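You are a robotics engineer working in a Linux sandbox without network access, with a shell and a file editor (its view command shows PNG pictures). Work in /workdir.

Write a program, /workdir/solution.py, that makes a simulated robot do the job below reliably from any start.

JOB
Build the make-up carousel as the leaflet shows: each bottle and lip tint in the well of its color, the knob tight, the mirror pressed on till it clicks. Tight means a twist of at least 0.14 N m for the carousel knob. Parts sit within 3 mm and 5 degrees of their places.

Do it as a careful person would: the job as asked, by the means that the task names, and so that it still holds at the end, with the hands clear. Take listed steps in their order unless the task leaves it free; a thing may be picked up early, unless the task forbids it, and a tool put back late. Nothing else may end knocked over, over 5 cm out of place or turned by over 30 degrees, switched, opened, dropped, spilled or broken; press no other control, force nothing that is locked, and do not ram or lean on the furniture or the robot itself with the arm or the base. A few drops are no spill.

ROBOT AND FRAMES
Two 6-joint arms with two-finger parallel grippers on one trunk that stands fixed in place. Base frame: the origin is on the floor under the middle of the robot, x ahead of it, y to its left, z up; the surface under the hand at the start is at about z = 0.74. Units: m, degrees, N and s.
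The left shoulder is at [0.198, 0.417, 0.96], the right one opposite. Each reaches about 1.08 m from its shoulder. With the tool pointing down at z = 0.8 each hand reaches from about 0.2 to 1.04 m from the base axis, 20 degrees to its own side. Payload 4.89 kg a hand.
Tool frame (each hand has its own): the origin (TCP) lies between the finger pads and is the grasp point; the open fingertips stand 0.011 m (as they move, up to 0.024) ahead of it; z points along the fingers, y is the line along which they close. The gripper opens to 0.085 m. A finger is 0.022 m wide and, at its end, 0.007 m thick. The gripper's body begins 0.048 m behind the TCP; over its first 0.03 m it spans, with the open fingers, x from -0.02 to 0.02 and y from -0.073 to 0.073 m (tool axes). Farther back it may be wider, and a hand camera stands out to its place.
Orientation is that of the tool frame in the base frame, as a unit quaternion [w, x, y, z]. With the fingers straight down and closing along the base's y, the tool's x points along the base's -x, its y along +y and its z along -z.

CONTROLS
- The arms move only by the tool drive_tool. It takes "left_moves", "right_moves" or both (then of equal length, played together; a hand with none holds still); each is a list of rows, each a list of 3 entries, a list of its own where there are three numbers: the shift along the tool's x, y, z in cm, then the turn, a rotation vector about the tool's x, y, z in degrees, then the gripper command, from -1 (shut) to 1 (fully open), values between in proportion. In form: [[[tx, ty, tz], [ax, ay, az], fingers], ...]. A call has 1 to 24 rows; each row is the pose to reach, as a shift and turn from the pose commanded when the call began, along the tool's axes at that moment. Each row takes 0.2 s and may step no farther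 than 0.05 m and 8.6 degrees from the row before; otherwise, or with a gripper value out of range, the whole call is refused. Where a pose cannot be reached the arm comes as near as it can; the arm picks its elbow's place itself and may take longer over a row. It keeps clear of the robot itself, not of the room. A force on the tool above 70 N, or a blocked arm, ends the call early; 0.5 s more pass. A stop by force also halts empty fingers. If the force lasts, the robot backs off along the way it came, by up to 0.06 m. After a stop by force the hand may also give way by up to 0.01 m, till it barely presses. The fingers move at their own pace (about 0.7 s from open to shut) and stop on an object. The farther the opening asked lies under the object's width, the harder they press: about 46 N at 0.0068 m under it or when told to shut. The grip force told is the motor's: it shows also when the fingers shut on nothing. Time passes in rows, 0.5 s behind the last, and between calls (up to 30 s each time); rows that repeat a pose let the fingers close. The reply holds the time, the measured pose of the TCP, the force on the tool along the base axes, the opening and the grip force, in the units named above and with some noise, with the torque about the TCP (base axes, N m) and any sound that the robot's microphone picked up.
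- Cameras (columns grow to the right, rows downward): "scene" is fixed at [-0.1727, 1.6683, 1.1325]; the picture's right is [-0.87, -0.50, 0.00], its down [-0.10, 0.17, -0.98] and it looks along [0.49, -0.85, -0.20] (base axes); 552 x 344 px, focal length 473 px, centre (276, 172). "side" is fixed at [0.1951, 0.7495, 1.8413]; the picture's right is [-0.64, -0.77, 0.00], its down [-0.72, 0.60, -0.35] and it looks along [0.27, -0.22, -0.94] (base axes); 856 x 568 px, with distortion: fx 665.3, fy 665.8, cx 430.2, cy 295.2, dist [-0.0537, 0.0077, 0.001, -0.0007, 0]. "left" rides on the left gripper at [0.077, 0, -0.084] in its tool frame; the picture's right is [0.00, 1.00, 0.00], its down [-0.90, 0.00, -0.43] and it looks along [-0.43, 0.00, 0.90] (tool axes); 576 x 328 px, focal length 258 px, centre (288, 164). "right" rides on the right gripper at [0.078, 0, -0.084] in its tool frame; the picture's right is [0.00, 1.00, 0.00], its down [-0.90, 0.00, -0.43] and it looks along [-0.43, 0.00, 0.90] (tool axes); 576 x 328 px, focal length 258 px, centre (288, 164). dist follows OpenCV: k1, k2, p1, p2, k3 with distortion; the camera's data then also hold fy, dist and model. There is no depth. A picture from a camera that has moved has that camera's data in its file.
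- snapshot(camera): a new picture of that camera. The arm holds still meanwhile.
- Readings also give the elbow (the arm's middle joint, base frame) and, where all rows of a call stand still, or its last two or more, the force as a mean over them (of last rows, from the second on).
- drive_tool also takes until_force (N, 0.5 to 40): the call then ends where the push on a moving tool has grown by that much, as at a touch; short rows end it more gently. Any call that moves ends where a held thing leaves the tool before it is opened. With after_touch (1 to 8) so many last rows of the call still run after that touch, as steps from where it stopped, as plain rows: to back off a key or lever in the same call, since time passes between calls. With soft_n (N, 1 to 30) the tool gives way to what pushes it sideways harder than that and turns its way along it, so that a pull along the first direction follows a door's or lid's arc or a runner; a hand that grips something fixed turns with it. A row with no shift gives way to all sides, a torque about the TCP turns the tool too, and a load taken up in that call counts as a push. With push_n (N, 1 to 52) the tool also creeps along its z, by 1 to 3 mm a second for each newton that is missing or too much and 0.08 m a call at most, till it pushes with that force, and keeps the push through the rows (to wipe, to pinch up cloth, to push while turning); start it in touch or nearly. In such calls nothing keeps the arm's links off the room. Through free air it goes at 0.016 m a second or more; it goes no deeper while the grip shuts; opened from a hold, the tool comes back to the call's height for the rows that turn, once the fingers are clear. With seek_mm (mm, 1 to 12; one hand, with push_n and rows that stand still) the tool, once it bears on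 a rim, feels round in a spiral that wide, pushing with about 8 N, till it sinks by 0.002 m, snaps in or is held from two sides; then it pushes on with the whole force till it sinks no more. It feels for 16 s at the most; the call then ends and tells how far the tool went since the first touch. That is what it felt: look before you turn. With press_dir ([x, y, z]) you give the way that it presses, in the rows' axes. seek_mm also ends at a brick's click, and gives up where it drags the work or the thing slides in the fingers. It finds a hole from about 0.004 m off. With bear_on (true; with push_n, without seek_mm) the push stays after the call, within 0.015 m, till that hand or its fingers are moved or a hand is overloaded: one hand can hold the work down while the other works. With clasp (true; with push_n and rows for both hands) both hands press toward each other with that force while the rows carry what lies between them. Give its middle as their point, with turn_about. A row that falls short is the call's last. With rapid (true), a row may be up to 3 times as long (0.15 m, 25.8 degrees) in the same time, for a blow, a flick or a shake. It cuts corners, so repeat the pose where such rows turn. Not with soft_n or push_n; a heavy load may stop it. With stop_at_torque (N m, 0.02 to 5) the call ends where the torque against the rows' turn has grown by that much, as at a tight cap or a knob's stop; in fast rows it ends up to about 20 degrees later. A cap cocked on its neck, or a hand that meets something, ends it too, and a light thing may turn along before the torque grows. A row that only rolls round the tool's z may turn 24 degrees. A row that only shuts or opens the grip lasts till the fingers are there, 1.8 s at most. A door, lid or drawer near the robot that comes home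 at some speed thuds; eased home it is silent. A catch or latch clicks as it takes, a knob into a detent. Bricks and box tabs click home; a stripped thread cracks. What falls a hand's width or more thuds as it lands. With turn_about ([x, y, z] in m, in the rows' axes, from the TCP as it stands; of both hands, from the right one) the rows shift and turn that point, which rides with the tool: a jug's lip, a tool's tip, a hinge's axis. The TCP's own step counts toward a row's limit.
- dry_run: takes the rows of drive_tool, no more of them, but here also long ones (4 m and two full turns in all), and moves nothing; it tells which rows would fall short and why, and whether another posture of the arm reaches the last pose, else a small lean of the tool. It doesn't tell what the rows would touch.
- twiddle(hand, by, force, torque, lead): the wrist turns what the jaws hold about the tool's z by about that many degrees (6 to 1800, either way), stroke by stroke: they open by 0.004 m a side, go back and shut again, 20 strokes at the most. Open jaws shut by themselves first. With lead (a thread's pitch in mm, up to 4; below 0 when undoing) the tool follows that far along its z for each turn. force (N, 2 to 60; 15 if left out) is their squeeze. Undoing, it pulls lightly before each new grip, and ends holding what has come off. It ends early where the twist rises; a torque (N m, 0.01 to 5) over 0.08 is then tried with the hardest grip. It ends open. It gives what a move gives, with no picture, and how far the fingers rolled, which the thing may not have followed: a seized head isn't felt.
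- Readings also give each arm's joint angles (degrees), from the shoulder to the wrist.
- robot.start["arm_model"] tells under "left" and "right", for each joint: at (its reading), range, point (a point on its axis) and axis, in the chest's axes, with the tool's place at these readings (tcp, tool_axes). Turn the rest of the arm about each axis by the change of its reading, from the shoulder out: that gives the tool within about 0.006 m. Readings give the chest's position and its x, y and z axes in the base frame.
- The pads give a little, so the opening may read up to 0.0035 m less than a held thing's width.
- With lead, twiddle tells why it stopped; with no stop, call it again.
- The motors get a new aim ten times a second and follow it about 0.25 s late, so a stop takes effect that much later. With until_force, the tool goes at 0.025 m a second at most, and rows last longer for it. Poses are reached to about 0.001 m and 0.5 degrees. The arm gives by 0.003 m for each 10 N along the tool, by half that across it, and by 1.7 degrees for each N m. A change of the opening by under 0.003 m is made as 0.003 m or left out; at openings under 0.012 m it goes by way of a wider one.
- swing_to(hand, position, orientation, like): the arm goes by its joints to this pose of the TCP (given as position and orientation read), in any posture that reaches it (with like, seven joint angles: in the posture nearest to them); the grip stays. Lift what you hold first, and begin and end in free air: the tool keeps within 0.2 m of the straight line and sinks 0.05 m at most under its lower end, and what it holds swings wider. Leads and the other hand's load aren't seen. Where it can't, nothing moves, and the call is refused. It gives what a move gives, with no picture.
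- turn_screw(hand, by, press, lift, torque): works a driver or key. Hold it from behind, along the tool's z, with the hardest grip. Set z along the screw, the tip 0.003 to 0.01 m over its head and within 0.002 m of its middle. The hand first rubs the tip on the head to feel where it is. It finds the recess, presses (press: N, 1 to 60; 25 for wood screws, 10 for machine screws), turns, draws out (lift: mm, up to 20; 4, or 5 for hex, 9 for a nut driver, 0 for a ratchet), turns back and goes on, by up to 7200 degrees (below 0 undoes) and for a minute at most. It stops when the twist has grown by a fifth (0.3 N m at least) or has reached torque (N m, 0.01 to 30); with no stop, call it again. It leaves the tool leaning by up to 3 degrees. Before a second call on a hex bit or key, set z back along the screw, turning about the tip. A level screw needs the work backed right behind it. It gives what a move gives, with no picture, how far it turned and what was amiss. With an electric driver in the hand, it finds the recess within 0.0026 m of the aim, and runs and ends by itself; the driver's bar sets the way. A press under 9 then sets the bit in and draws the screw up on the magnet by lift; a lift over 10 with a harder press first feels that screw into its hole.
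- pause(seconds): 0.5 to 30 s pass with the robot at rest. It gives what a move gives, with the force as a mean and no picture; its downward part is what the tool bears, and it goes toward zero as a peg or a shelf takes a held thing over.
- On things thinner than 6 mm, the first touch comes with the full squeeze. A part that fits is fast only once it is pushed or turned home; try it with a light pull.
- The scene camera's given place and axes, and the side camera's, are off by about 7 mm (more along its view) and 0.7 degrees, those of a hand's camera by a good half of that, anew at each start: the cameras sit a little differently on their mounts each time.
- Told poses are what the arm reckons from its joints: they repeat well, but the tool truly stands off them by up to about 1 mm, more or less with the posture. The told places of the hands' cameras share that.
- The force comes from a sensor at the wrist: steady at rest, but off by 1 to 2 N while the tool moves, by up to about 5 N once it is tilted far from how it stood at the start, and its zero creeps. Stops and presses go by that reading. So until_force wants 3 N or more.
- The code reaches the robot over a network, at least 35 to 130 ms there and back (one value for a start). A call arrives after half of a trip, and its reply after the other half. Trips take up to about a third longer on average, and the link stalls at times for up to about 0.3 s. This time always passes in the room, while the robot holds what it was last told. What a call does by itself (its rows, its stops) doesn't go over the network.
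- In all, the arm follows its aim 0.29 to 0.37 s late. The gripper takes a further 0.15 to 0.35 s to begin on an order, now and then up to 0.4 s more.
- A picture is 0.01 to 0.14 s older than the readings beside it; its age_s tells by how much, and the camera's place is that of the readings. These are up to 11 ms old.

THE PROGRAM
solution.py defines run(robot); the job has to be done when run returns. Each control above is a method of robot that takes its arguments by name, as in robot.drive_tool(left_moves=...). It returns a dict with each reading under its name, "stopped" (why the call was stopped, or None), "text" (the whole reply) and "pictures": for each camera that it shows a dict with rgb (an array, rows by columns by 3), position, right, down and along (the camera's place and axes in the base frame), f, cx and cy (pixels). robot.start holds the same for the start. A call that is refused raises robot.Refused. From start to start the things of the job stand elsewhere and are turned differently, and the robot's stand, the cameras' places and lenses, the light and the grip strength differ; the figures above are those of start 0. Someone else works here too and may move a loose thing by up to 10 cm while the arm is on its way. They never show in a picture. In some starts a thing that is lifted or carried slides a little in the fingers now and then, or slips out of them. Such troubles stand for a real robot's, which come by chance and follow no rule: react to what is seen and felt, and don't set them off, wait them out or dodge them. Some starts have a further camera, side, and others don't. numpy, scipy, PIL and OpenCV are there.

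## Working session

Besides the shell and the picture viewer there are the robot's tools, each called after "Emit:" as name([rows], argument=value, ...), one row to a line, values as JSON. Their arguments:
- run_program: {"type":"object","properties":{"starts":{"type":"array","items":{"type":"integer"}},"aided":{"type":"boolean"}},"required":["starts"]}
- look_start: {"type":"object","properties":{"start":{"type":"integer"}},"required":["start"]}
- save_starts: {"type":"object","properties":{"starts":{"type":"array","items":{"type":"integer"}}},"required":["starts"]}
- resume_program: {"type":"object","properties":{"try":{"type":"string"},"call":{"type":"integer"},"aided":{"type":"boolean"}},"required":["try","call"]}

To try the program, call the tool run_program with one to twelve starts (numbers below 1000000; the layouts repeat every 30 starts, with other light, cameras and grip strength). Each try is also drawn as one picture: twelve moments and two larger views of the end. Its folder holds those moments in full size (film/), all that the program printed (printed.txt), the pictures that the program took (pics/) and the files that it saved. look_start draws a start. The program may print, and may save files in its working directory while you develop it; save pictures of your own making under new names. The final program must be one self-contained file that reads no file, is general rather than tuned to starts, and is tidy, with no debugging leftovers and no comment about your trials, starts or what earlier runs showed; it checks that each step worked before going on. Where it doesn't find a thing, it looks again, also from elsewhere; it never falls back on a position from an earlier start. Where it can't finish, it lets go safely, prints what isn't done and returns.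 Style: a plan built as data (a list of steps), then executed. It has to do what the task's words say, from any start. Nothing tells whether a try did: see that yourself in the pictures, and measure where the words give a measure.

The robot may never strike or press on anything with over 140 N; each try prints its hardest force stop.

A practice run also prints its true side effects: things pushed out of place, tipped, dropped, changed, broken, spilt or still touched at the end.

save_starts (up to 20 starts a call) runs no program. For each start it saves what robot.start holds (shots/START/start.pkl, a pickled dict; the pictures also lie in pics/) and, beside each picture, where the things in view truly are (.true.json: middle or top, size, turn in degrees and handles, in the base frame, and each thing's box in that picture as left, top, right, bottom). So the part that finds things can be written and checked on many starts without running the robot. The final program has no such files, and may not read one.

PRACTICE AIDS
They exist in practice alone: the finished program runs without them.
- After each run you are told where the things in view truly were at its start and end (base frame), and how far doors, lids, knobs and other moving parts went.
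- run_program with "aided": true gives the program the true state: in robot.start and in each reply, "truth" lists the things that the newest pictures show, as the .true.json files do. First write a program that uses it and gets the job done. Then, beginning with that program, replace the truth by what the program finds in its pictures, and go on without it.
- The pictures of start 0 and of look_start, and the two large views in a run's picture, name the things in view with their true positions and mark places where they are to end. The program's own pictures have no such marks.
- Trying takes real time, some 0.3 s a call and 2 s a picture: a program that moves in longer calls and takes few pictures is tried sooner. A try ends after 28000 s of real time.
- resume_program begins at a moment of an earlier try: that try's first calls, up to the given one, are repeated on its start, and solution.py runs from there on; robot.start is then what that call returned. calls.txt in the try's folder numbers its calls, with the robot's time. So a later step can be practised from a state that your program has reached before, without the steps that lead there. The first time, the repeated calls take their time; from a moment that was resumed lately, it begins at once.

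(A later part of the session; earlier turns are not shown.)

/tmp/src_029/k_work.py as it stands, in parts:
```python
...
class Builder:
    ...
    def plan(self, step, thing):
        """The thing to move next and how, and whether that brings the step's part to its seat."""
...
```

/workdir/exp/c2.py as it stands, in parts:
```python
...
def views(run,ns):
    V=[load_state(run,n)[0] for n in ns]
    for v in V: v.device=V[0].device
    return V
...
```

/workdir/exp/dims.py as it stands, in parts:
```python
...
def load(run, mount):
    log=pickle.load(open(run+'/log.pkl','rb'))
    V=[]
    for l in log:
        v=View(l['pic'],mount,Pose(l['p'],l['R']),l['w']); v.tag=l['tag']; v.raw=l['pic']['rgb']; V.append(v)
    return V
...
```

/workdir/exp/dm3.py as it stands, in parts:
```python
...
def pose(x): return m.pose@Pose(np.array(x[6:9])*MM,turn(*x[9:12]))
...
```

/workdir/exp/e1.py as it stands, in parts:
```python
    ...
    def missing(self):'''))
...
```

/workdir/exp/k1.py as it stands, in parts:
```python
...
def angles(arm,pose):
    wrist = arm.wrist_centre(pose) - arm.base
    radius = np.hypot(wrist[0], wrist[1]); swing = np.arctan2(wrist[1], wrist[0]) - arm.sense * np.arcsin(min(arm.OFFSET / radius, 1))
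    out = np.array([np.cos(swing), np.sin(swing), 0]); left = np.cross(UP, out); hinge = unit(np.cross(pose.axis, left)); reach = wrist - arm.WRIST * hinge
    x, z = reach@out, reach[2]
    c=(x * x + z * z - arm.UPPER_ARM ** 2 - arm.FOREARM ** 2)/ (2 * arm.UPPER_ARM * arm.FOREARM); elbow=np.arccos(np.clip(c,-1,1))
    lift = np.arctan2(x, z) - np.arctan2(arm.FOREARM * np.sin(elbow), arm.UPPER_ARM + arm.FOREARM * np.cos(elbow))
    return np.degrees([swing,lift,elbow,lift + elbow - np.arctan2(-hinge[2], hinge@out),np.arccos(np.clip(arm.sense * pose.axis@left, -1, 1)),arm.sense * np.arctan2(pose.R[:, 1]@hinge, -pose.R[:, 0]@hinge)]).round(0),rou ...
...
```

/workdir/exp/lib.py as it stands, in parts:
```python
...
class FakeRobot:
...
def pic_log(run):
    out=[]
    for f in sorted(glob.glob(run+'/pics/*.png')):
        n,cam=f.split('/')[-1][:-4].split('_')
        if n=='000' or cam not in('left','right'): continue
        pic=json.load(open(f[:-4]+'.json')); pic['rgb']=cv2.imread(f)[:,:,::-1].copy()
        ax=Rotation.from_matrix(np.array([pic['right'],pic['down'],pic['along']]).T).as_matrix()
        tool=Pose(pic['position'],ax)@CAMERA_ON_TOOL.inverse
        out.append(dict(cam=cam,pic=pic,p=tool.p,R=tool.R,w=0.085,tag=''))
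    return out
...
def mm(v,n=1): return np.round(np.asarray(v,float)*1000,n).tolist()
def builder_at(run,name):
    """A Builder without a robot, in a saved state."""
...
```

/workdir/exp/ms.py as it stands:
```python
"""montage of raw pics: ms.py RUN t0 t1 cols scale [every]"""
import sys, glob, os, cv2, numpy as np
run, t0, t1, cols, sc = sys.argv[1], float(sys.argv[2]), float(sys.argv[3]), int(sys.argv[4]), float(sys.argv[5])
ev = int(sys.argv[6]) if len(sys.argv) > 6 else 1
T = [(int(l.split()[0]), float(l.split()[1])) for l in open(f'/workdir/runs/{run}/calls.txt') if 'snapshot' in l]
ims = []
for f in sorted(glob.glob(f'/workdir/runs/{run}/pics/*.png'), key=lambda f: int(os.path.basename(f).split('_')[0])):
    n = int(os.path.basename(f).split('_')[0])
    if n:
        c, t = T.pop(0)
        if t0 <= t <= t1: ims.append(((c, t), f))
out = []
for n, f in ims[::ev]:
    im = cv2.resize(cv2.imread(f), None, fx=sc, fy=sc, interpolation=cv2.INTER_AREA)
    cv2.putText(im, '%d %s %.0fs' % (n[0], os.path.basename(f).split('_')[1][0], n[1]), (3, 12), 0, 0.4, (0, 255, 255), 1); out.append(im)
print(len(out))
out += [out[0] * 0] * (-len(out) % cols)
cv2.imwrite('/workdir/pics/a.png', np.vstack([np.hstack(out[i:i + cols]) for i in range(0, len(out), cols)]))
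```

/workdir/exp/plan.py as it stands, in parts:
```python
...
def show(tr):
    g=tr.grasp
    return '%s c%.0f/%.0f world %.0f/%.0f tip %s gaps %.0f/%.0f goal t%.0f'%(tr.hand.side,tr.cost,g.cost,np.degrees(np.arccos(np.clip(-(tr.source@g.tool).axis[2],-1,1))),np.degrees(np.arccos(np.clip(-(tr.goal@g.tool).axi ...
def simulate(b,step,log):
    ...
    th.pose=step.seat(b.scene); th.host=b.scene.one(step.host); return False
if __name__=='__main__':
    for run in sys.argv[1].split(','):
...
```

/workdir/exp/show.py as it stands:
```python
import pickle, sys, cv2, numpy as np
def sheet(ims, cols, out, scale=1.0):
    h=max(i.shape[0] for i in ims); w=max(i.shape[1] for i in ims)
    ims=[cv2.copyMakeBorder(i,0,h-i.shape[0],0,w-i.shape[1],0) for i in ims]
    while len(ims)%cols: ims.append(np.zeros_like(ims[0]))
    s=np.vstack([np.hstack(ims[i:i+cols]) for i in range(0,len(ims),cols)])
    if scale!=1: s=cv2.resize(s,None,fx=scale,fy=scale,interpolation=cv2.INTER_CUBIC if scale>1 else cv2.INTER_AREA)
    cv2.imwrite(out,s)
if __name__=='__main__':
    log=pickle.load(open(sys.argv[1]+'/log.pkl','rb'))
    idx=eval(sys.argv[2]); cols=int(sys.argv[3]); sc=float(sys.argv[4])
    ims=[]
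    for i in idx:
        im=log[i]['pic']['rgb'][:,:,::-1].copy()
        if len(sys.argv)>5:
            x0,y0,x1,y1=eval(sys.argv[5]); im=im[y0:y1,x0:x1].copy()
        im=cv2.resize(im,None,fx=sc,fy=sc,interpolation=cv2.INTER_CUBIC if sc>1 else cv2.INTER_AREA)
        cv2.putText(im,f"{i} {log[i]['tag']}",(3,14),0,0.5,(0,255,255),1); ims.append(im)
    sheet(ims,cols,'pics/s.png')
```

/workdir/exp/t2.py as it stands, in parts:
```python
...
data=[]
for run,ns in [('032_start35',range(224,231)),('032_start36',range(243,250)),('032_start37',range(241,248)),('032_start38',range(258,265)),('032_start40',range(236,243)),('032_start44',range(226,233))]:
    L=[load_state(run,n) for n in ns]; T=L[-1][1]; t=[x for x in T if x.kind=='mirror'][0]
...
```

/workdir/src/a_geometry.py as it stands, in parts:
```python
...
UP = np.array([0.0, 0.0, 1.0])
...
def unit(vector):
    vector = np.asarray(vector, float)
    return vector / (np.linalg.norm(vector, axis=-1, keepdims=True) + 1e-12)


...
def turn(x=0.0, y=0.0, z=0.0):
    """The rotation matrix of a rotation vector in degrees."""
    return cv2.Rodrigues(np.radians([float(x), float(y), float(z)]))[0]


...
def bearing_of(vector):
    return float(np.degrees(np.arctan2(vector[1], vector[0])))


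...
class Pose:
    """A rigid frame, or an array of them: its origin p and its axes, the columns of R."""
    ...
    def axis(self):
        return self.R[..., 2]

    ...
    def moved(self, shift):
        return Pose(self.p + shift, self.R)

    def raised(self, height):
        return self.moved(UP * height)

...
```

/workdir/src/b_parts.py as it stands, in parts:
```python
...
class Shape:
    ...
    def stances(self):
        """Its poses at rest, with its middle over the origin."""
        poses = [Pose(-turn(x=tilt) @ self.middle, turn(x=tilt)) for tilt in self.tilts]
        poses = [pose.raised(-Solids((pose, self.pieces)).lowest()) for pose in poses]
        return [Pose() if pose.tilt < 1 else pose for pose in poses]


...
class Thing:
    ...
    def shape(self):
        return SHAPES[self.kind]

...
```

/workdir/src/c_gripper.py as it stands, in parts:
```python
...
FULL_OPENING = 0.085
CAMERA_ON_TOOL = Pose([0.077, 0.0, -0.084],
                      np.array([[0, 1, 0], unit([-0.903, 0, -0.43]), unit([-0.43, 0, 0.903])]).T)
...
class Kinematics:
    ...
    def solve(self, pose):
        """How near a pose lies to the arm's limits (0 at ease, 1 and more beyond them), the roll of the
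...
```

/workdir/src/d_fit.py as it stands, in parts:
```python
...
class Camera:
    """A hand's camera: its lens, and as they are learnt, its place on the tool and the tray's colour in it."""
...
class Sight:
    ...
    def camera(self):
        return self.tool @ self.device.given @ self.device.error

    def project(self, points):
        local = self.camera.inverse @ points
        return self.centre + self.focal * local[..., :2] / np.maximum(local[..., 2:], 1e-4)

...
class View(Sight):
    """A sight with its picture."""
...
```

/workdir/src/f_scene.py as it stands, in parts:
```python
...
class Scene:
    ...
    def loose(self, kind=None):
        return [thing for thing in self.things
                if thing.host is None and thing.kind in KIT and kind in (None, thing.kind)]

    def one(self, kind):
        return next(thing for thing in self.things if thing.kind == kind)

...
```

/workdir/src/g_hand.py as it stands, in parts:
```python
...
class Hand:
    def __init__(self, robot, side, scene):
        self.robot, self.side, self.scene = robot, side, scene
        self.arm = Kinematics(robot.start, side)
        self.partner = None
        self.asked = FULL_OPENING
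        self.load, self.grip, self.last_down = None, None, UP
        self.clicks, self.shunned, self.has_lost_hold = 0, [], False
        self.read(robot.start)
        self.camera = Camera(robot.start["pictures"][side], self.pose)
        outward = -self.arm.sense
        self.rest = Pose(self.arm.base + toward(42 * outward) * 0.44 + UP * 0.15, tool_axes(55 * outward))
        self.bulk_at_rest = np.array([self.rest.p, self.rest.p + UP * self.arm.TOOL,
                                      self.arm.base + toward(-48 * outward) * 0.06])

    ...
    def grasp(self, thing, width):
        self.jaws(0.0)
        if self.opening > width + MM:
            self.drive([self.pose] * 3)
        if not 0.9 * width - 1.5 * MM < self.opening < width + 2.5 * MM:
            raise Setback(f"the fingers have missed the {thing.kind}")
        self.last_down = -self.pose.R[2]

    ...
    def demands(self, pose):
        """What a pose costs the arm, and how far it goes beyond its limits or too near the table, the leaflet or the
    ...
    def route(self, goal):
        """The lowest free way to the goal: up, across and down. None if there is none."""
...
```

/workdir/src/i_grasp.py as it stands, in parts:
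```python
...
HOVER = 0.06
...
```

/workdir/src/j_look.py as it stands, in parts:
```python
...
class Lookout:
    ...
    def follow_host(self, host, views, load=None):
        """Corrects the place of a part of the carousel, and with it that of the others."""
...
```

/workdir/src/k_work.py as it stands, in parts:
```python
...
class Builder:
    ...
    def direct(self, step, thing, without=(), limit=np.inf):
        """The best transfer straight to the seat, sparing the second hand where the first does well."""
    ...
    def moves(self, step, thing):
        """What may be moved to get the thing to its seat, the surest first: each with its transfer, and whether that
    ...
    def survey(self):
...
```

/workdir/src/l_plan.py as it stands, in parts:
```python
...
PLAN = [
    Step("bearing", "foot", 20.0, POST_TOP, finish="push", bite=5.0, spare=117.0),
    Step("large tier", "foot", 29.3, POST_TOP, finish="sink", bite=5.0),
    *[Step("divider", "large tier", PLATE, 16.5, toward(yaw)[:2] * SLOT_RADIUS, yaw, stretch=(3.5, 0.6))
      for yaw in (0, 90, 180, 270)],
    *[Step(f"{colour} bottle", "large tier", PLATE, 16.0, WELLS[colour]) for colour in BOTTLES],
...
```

View /workdir/pics/a.png

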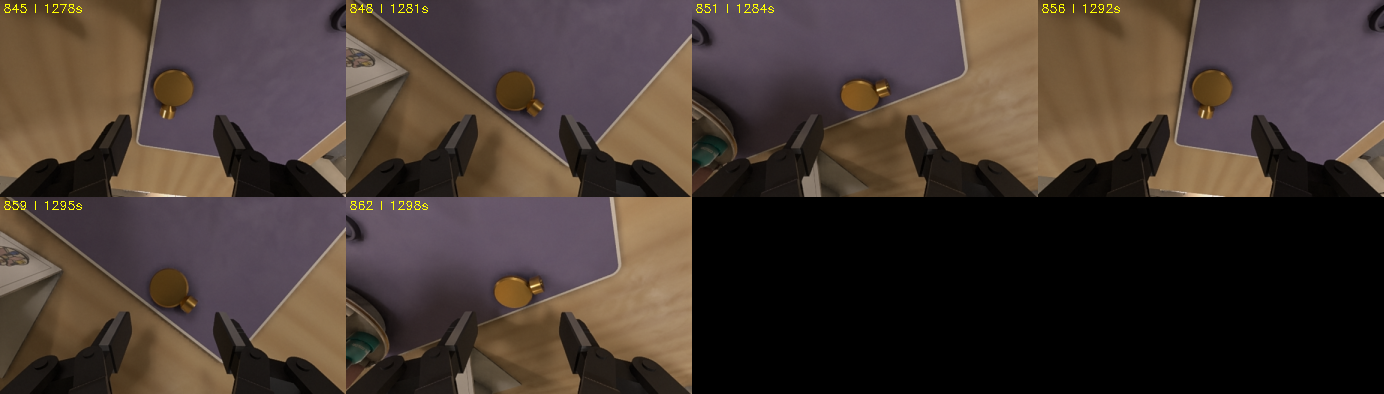

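```bash
cd /workdir/exp && export OMP_NUM_THREADS=1 OPENBLAS_NUM_THREADS=1 && python - <<'E'
from lib import *
import plan, k1, os
fs=sorted(glob.glob('/workdir/runs/043_start128/pics/*left.json'),key=lambda f:int(os.path.basename(f).split('_')[0]))
T=[int(l.split()[0]) for l in open('/workdir/runs/043_start128/calls.txt') if 'snapshot' in l]
allf=sorted([f for f in glob.glob('/workdir/runs/043_start128/pics/*.json') if '/000_' not in f],key=lambda f:int(os.path.basename(f).split('_')[0]))
c=json.load(open(allf[T.index(859)]))
def ground(c,u,v,z):
    d=np.array(c['along'])+np.array(c['right'])*(u-c['cx'])/c['f']+np.array(c['down'])*(v-c['cy'])/c['f']; p=np.array(c['position']); return p+d*(z-p[2])/d[2]
disc=ground(c,168/0.6,(288-197)/0.6,0.755); sock=ground(c,189/0.6,(304-197)/0.6,0.76); print(disc,sock)
c2=json.load(open(allf[T.index(859)])); print('leaflet corner',ground(c2,62/0.6,(270-197)/0.6,0.74))
b=builder_at('032_start38','cp18'); sc=b.scene; th=sc.loose('mirror')[0]
ax=unit((disc-sock)*[1,1,0]); best=None
st=th.shape.stances()[0]
for yaw in range(360):
    P=Pose(R=turn(z=yaw))@st
    if best is None or P.axis@ax>best.axis@ax: best=P
P=best.moved(np.append(disc[:2]-(best@(UP*0.041))[:2],0.748)); th.pose=P; b.moved_aside.append(th)
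o,tr,fin=next(b.moves(PLAN[18],th)); print(o.kind,fin,plan.show(tr),mm(tr.source.p,0),mm(tr.goal.p,0))
for P in ((tr.source@tr.grasp.tool).raised(HOVER),tr.source@tr.grasp.tool):
    J=tr.hand.arm.solve(P)[2]; print(mm(P.p,0),P.axis.round(2),mm(J,0),mm(sc.leaflet.query(J)[0],0),k1.angles(tr.hand.arm,P))
for r in ('032_start38','031_start38','030_start8'):
    print(mm(builder_at(r,'cp00').scene.leaflet.data[[0,44,-45,-1]],0))
E
```

```text
[0.51046611 0.76670443 0.755     ] [0.50978688 0.80215572 0.76      ]
leaflet corner [0.58536372 0.62952675 0.74      ]
mirror True left c18/2 world 45/53 tip [0.0, 1.0, 33.0] gaps 6/6 goal t0 [510.0, 807.0, 760.0] [435.0, 511.0, 919.0]
[511.0, 761.0, 831.0] [-0.01  0.7  -0.71] [[364.0, 647.0, 954.0], [444.0, 539.0, 954.0], [514.0, 591.0, 1004.0]] [290.0, 224.0, 177.0] (array([ 37.,  33., 125., 188., 125.,  45.]), np.float64(-0.572))
[511.0, 761.0, 771.0] [-0.01  0.7  -0.71] [[364.0, 647.0, 894.0], [444.0, 539.0, 894.0], [514.0, 591.0, 944.0]] [266.0, 199.0, 152.0] (array([ 37.,  42., 124., 196., 125.,  45.]), np.float64(-0.559))
[[586.0, 634.0, 740.0], [620.0, 240.0, 740.0], [712.0, 645.0, 1023.0], [745.0, 251.0, 1023.0]]Traceback (most recent call last):
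  File "<stdin>", line 22, in <module>
  File "/workdir/exp/lib.py", line 79, in builder_at
    run=sorted(glob.glob('/workdir/runs/'+run+'*'))[0]; S=pickle.load(open(f'{run}/{name}.pkl','rb'))
                                                                      ~~~~^^^^^^^^^^^^^^^^^^^^^^^^^^
FileNotFoundError: [Errno 2] No such file or directory: '/workdir/runs/031_start38/cp00.pkl'
```

```bash
cd /workdir/exp && export OMP_NUM_THREADS=1 OPENBLAS_NUM_THREADS=1
sed -n '/^class Camera/,/^class Sight/p' ../src/d_fit.py | head -60; cat > rs.py <<'E'
"""replay the survey of a run from its raw pictures"""
from lib import *
import os
def raw_pics(run):
    run=sorted(glob.glob('/workdir/runs/'+run+'*'))[0]
    fs=sorted([f for f in glob.glob(run+'/pics/*.json') if '/000_' not in f and 'true' not in f],key=lambda f:int(os.path.basename(f).split('_')[0]))
    return run,fs
def load_pic(f):
    pic=json.load(open(f)); pic['rgb']=cv2.imread(f[:-5]+'.png')[:,:,::-1].copy(); return pic
def pose_of(pic): return Pose(pic['position'],Rotation.from_matrix(np.array([pic['right'],pic['down'],pic['along']]).T).as_matrix())
def replayer(run):
    run,fs=raw_pics(run); r=FakeRobot(int(run.split('start')[-1]))
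    r.start=dict(r.start,pictures={s:load_pic(f'{run}/pics/000_{s}.json') for s in ('left','right')})
    b=Builder(r); b.used=0; b.views=[]
    for h in b.hands:
        h.pose=pose_of(r.start['pictures'][h.side])@CAMERA_ON_TOOL.inverse; h.camera=Camera(r.start['pictures'][h.side],h.pose)
    def view_of(i,w=FULL_OPENING):
        h=b.hands['right' in fs[i]]; pic=load_pic(fs[i]); v=View(pic['rgb'],h.camera,pose_of(pic)@h.camera.given.inverse,w,None,None); v.raw=pic['rgb']; return v
    def view(self,target,*a,**k):
        v=view_of(b.used); px=v.project(target)
        if np.linalg.norm(px-(288,164))>25: return None
        b.used+=1; b.views.append(v); return v
    for h in b.hands: h.view=view.__get__(h)
    b.view_of=view_of
    return b
if __name__=='__main__':
    import plan
    b=replayer(sys.argv[1]); b.lookout.survey(); print(b.used,mm(b.scene.leaflet.data[[0,44]],0))
    print([(t.kind,mm(t.middle,0),round(t.pose.tilt),round(float(t.score),2)) for t in b.scene.things], b.scene.missing())
    log=[]
    for step in PLAN[:int(sys.argv[2])]: plan.simulate(b,step,log)
    print('\n'.join(l for c,t,l in log))
E
python rs.py 043_start126 6
```

```text
class Camera:
    """A hand's camera: its lens, and as they are learnt, its place on the tool and the tray's colour in it."""

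    def __init__(self, picture, tool):
        axes = np.array([picture["right"], picture["down"], picture["along"]]).T
        self.given = tool.inverse @ Pose(picture["position"], Rotation.from_matrix(axes).as_matrix())
        self.error = Pose()
        self.focal = picture["f"]
        self.centre = np.array([picture["cx"], picture["cy"]]) - 0.5
        self.size = np.array(np.shape(picture["rgb"])[1::-1])
        self.tray_colour = TRAY_COLOUR
        self.calibrated = False
        self.balanced(np.asarray(picture["rgb"], np.float32))

    def balanced(self, rgb):
        """A picture's hues and brightness against the tray, whose colour is learnt anew if enough of it shows."""
        logs = np.log(rgb + 6)
        colour = np.dstack([logs[..., [0, 2]] - logs[..., 1:2], np.log(rgb.mean(2) + 6)])
        red, blue, light = np.moveaxis(colour - TRAY_COLOUR, 2, 0)
        on_tray = (np.abs(red + blue) < 0.14) & (np.abs(red - blue) < 0.35) & (light > -0.8)
        if on_tray.mean() > 0.05:
            self.tray_colour = np.median(colour[on_tray], 0)
        return colour - self.tray_colour


class Sight:
18 [[1042.0, -31.0, 740.0], [718.0, -337.0, 740.0]]
[('large tier', [950.0, 103.0, 765.0], 0, 0.8), ('small tier', [648.0, -252.0, 767.0], 0, 0.75), ('foot', [774.0, -52.0, 828.0], 0, 0.74), ('divider', [509.0, -276.0, 772.0], 0, 0.78), ('rack', [509.0, -276.0, 752.0], 0, 0.0), ('divider', [585.0, -352.0, 773.0], 0, 0.72), ('rack', [585.0, -352.0, 753.0], 0, 0.0), ('divider', [535.0, -301.0, 772.0], 0, 0.71), ('rack', [535.0, -301.0, 752.0], 0, 0.0), ('washer', [583.0, -151.0, 757.0], 0, 0.78), ('pedestal', [583.0, -151.0, 755.0], 0, 0.0), ('blue bottle', [849.0, 207.0, 778.0], 0, 0.82), ('bearing', [748.0, 122.0, 752.0], 0, 0.82), ('purple tint', [462.0, -114.0, 781.0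], 0, 0.8), ('divider', [560.0, -327.0, 772.0], 0, 0.74), ('rack', [560.0, -327.0, 752.0], 0, 0.0), ('teal bottle', [777.0, 227.0, 778.0], 0, 0.77), ('spacer', [593.0, 33.0, 770.0], 0, 0.78), ('yellow bottle', [645.0, 99.0, 778.0], 0, 0.77), ('pink tint', [486.0, -164.0, 781.0], 0, 0.77), ('red bottle', [646.0, -90.0, 778.0], 0, 0.74), ('brown tint', [823.0, 96.0, 780.0], 0, 0.68), ('knob', [474.0, -49.0, 758.0], 18, 0.67), ('mirror', [616.0, -420.0, 749.0], 93, 0.64), ('orange tint', [534.0, 47.0, 749.0], 89, 0.64), ('peg', [480.0, -226.0, 752.0], 0, 0.58), ('cup', [508.0, -161.0, 751.0], 0, 0.57), ('cup', [717.0, 103.0, 750.0], 0, 0.57), ('cup', [618.0, 4.0, 751.0], 0, 0.55)] []
bearing t0: left c17/16 world 8/7 tip [-0.0, 0.0, 3.0] gaps 6/6 goal t0 0.2s
large tier t0: left c15/5 world 38/37 tip [-3.0, 6.0, 19.0] gaps 6/6 goal t0 1.2s
divider t0: left c3/0 world 8/7 tip [-0.0, 0.0, 23.0] gaps 6/6 goal t0 0.4s
divider t0: left c11/0 world 8/7 tip [0.0, -0.0, 20.0] gaps 6/6 goal t0 0.4s
divider t0: left c9/0 world 8/8 tip [-0.0, 0.0, 20.0] gaps 6/6 goal t0 0.2s
divider t0: right c2/0 world 8/7 tip [-0.0, 0.0, 23.0] gaps 6/6 goal t0 0.6s
```

```bash
cd /workdir && python exp/ms.py 043_start126 270 480 6 0.42; awk '$2>335 && $2<450 {printf "%s:%s:%s ", $1,$2,substr($4,1,3)}' runs/043_start126/calls.txt
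```

```text
27
228:335.9:dri 229:336.0:sna 230:336.2:dry 231:338.9:dri 232:339.0:sna 233:369.1:dry 234:372.4:dri 235:372.4:sna 236:373.8:dri 237:373.9:sna 238:375.6:dri 239:375.7:sna 240:377.4:dri 241:380.5:dri 242:380.6:sna 243:381.9:dri 244:383.1:dri 245:384.6:dri 246:384.7:sna 247:385.0:dry 248:389.7:dri 249:391.8:dri 250:394.2:dri 251:395.4:dri 252:396.9:dri 253:427.0:dry 254:432.1:dri 255:434.4:dri 256:434.5:sna 257:435.8:dri 258:435.9:sna 259:437.6:dri 260:437.7:sna 261:439.4:dri 262:442.5:dri 263:442.6:sna 264:444.4:dri 265:446.4:dri 266:447.9:dri 267:448.0:sna 268:448.6:dry 
```

View /workdir/pics/a.png

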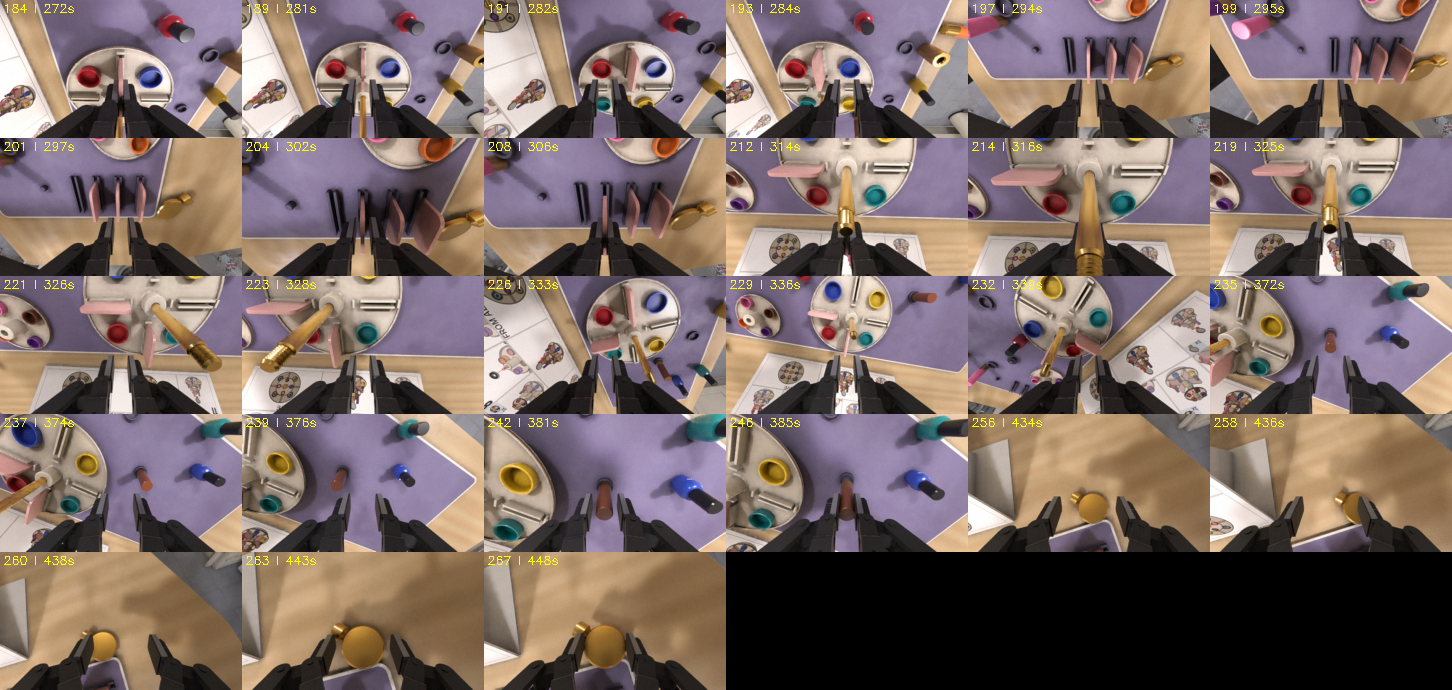

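```bash
cd /workdir/exp && export OMP_NUM_THREADS=1 OPENBLAS_NUM_THREADS=1 && cat > t126.py <<'E'
from rs import *
import plan
b=replayer('043_start126'); b.lookout.survey(); log=[]
for step in PLAN[:4]: plan.simulate(b,step,log)
run,fs=raw_pics('043_start126'); T=[int(l.split()[0]) for l in open(run+'/calls.txt') if 'snapshot' in l]
sc=b.scene; h=b.hands[0]; b.hands[1].pose=b.hands[1].rest
V=[b.view_of(T.index(c),0.016) for c in (226,229,232)]
print(mm(sc.one('large tier').pose.p),bearing_of(sc.one('large tier').pose.R[:,0]))
print(b.lookout.follow_host(sc.one('large tier'),V),mm(sc.one('large tier').pose.p),bearing_of(sc.one('large tier').pose.R[:,0]))
h.pose=V[-1].tool if hasattr(V[-1],'tool') else V[-1].pose; h.opening=0.016
print(mm(h.pose.p,0),h.demands(h.pose))
for th in sc.loose('divider'):
    tr=b.direct(PLAN[4],th); print(mm(th.middle,0),plan.show(tr)); tool=tr.source@tr.grasp.tool
    t0=time.time(); p=tr.hand.route(tool.raised(HOVER)); print(p and len(p),time.time()-t0,tr.hand.demands(tool.raised(HOVER)))
E
python t126.py
```

```text
[773.6, -52.1, 776.9] -135.0919126093924
0.8441843982112882 [773.6, -51.7, 776.8] -133.8233995270378
[820.0, -60.0, 909.0] (np.float64(5.803681891507554), np.float64(-0.5032046852411842))
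[585.0, -352.0, 773.0] right c9/0 world 0/0 tip [0.0, -0.0, 23.0] gaps 6/6 goal t0
14 0.04579615592956543 (np.float64(0.5672033257473615), np.float64(-1.0))
[560.0, -327.0, 772.0] left c9/0 world 8/8 tip [-0.0, 0.0, 20.0] gaps 6/6 goal t0
11 0.06110024452209473 (np.float64(5.222309295651054), np.float64(-0.5404142324115826))
```

```bash
cd /workdir && awk '$2<125 && /snap/ {printf "%s:%s ", $1,$2}' runs/043_start126/calls.txt; echo; awk '/snap/ {n++; if ($2-p>25) printf "gap before %s:%s ", $1,$2; p=$2}' runs/043_start126/calls.txt; ls runs/043_start126/pics | grep -c right.png; cat runs/043_start126/printed.txt; diff <(cat src/*.py) runs/043_start126/solution.py && echo same
```

```text
5:6.5 8:10.2 11:12.9 14:16.0 17:20.3 20:22.6 23:24.9 26:27.4 29:29.1 32:31.4 35:33.7 38:35.8 41:44.3 44:46.5 47:49.9 50:53.6 53:57.4 56:59.8 60:98.0 63:101.1 66:104.2 69:108.1 71:109.3 73:111.0 76:115.5 80:120.3 
gap before 60:98.0 gap before 119:179.0 gap before 235:372.4 gap before 256:434.5 gap before 279:507.2 gap before 300:564.7 gap before 320:620.7 gap before 341:680.9 gap before 361:736.1 gap before 382:793.4 gap before 402:849.8 gap before 424:913.3 1
Stopping: the divider could not be put in its place. Not done: divider, divider, red bottle, teal bottle, yellow bottle, blue bottle, spacer, small tier, washer, knob, pink tint, orange tint, purple tint, brown tint, mirror.
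same
```

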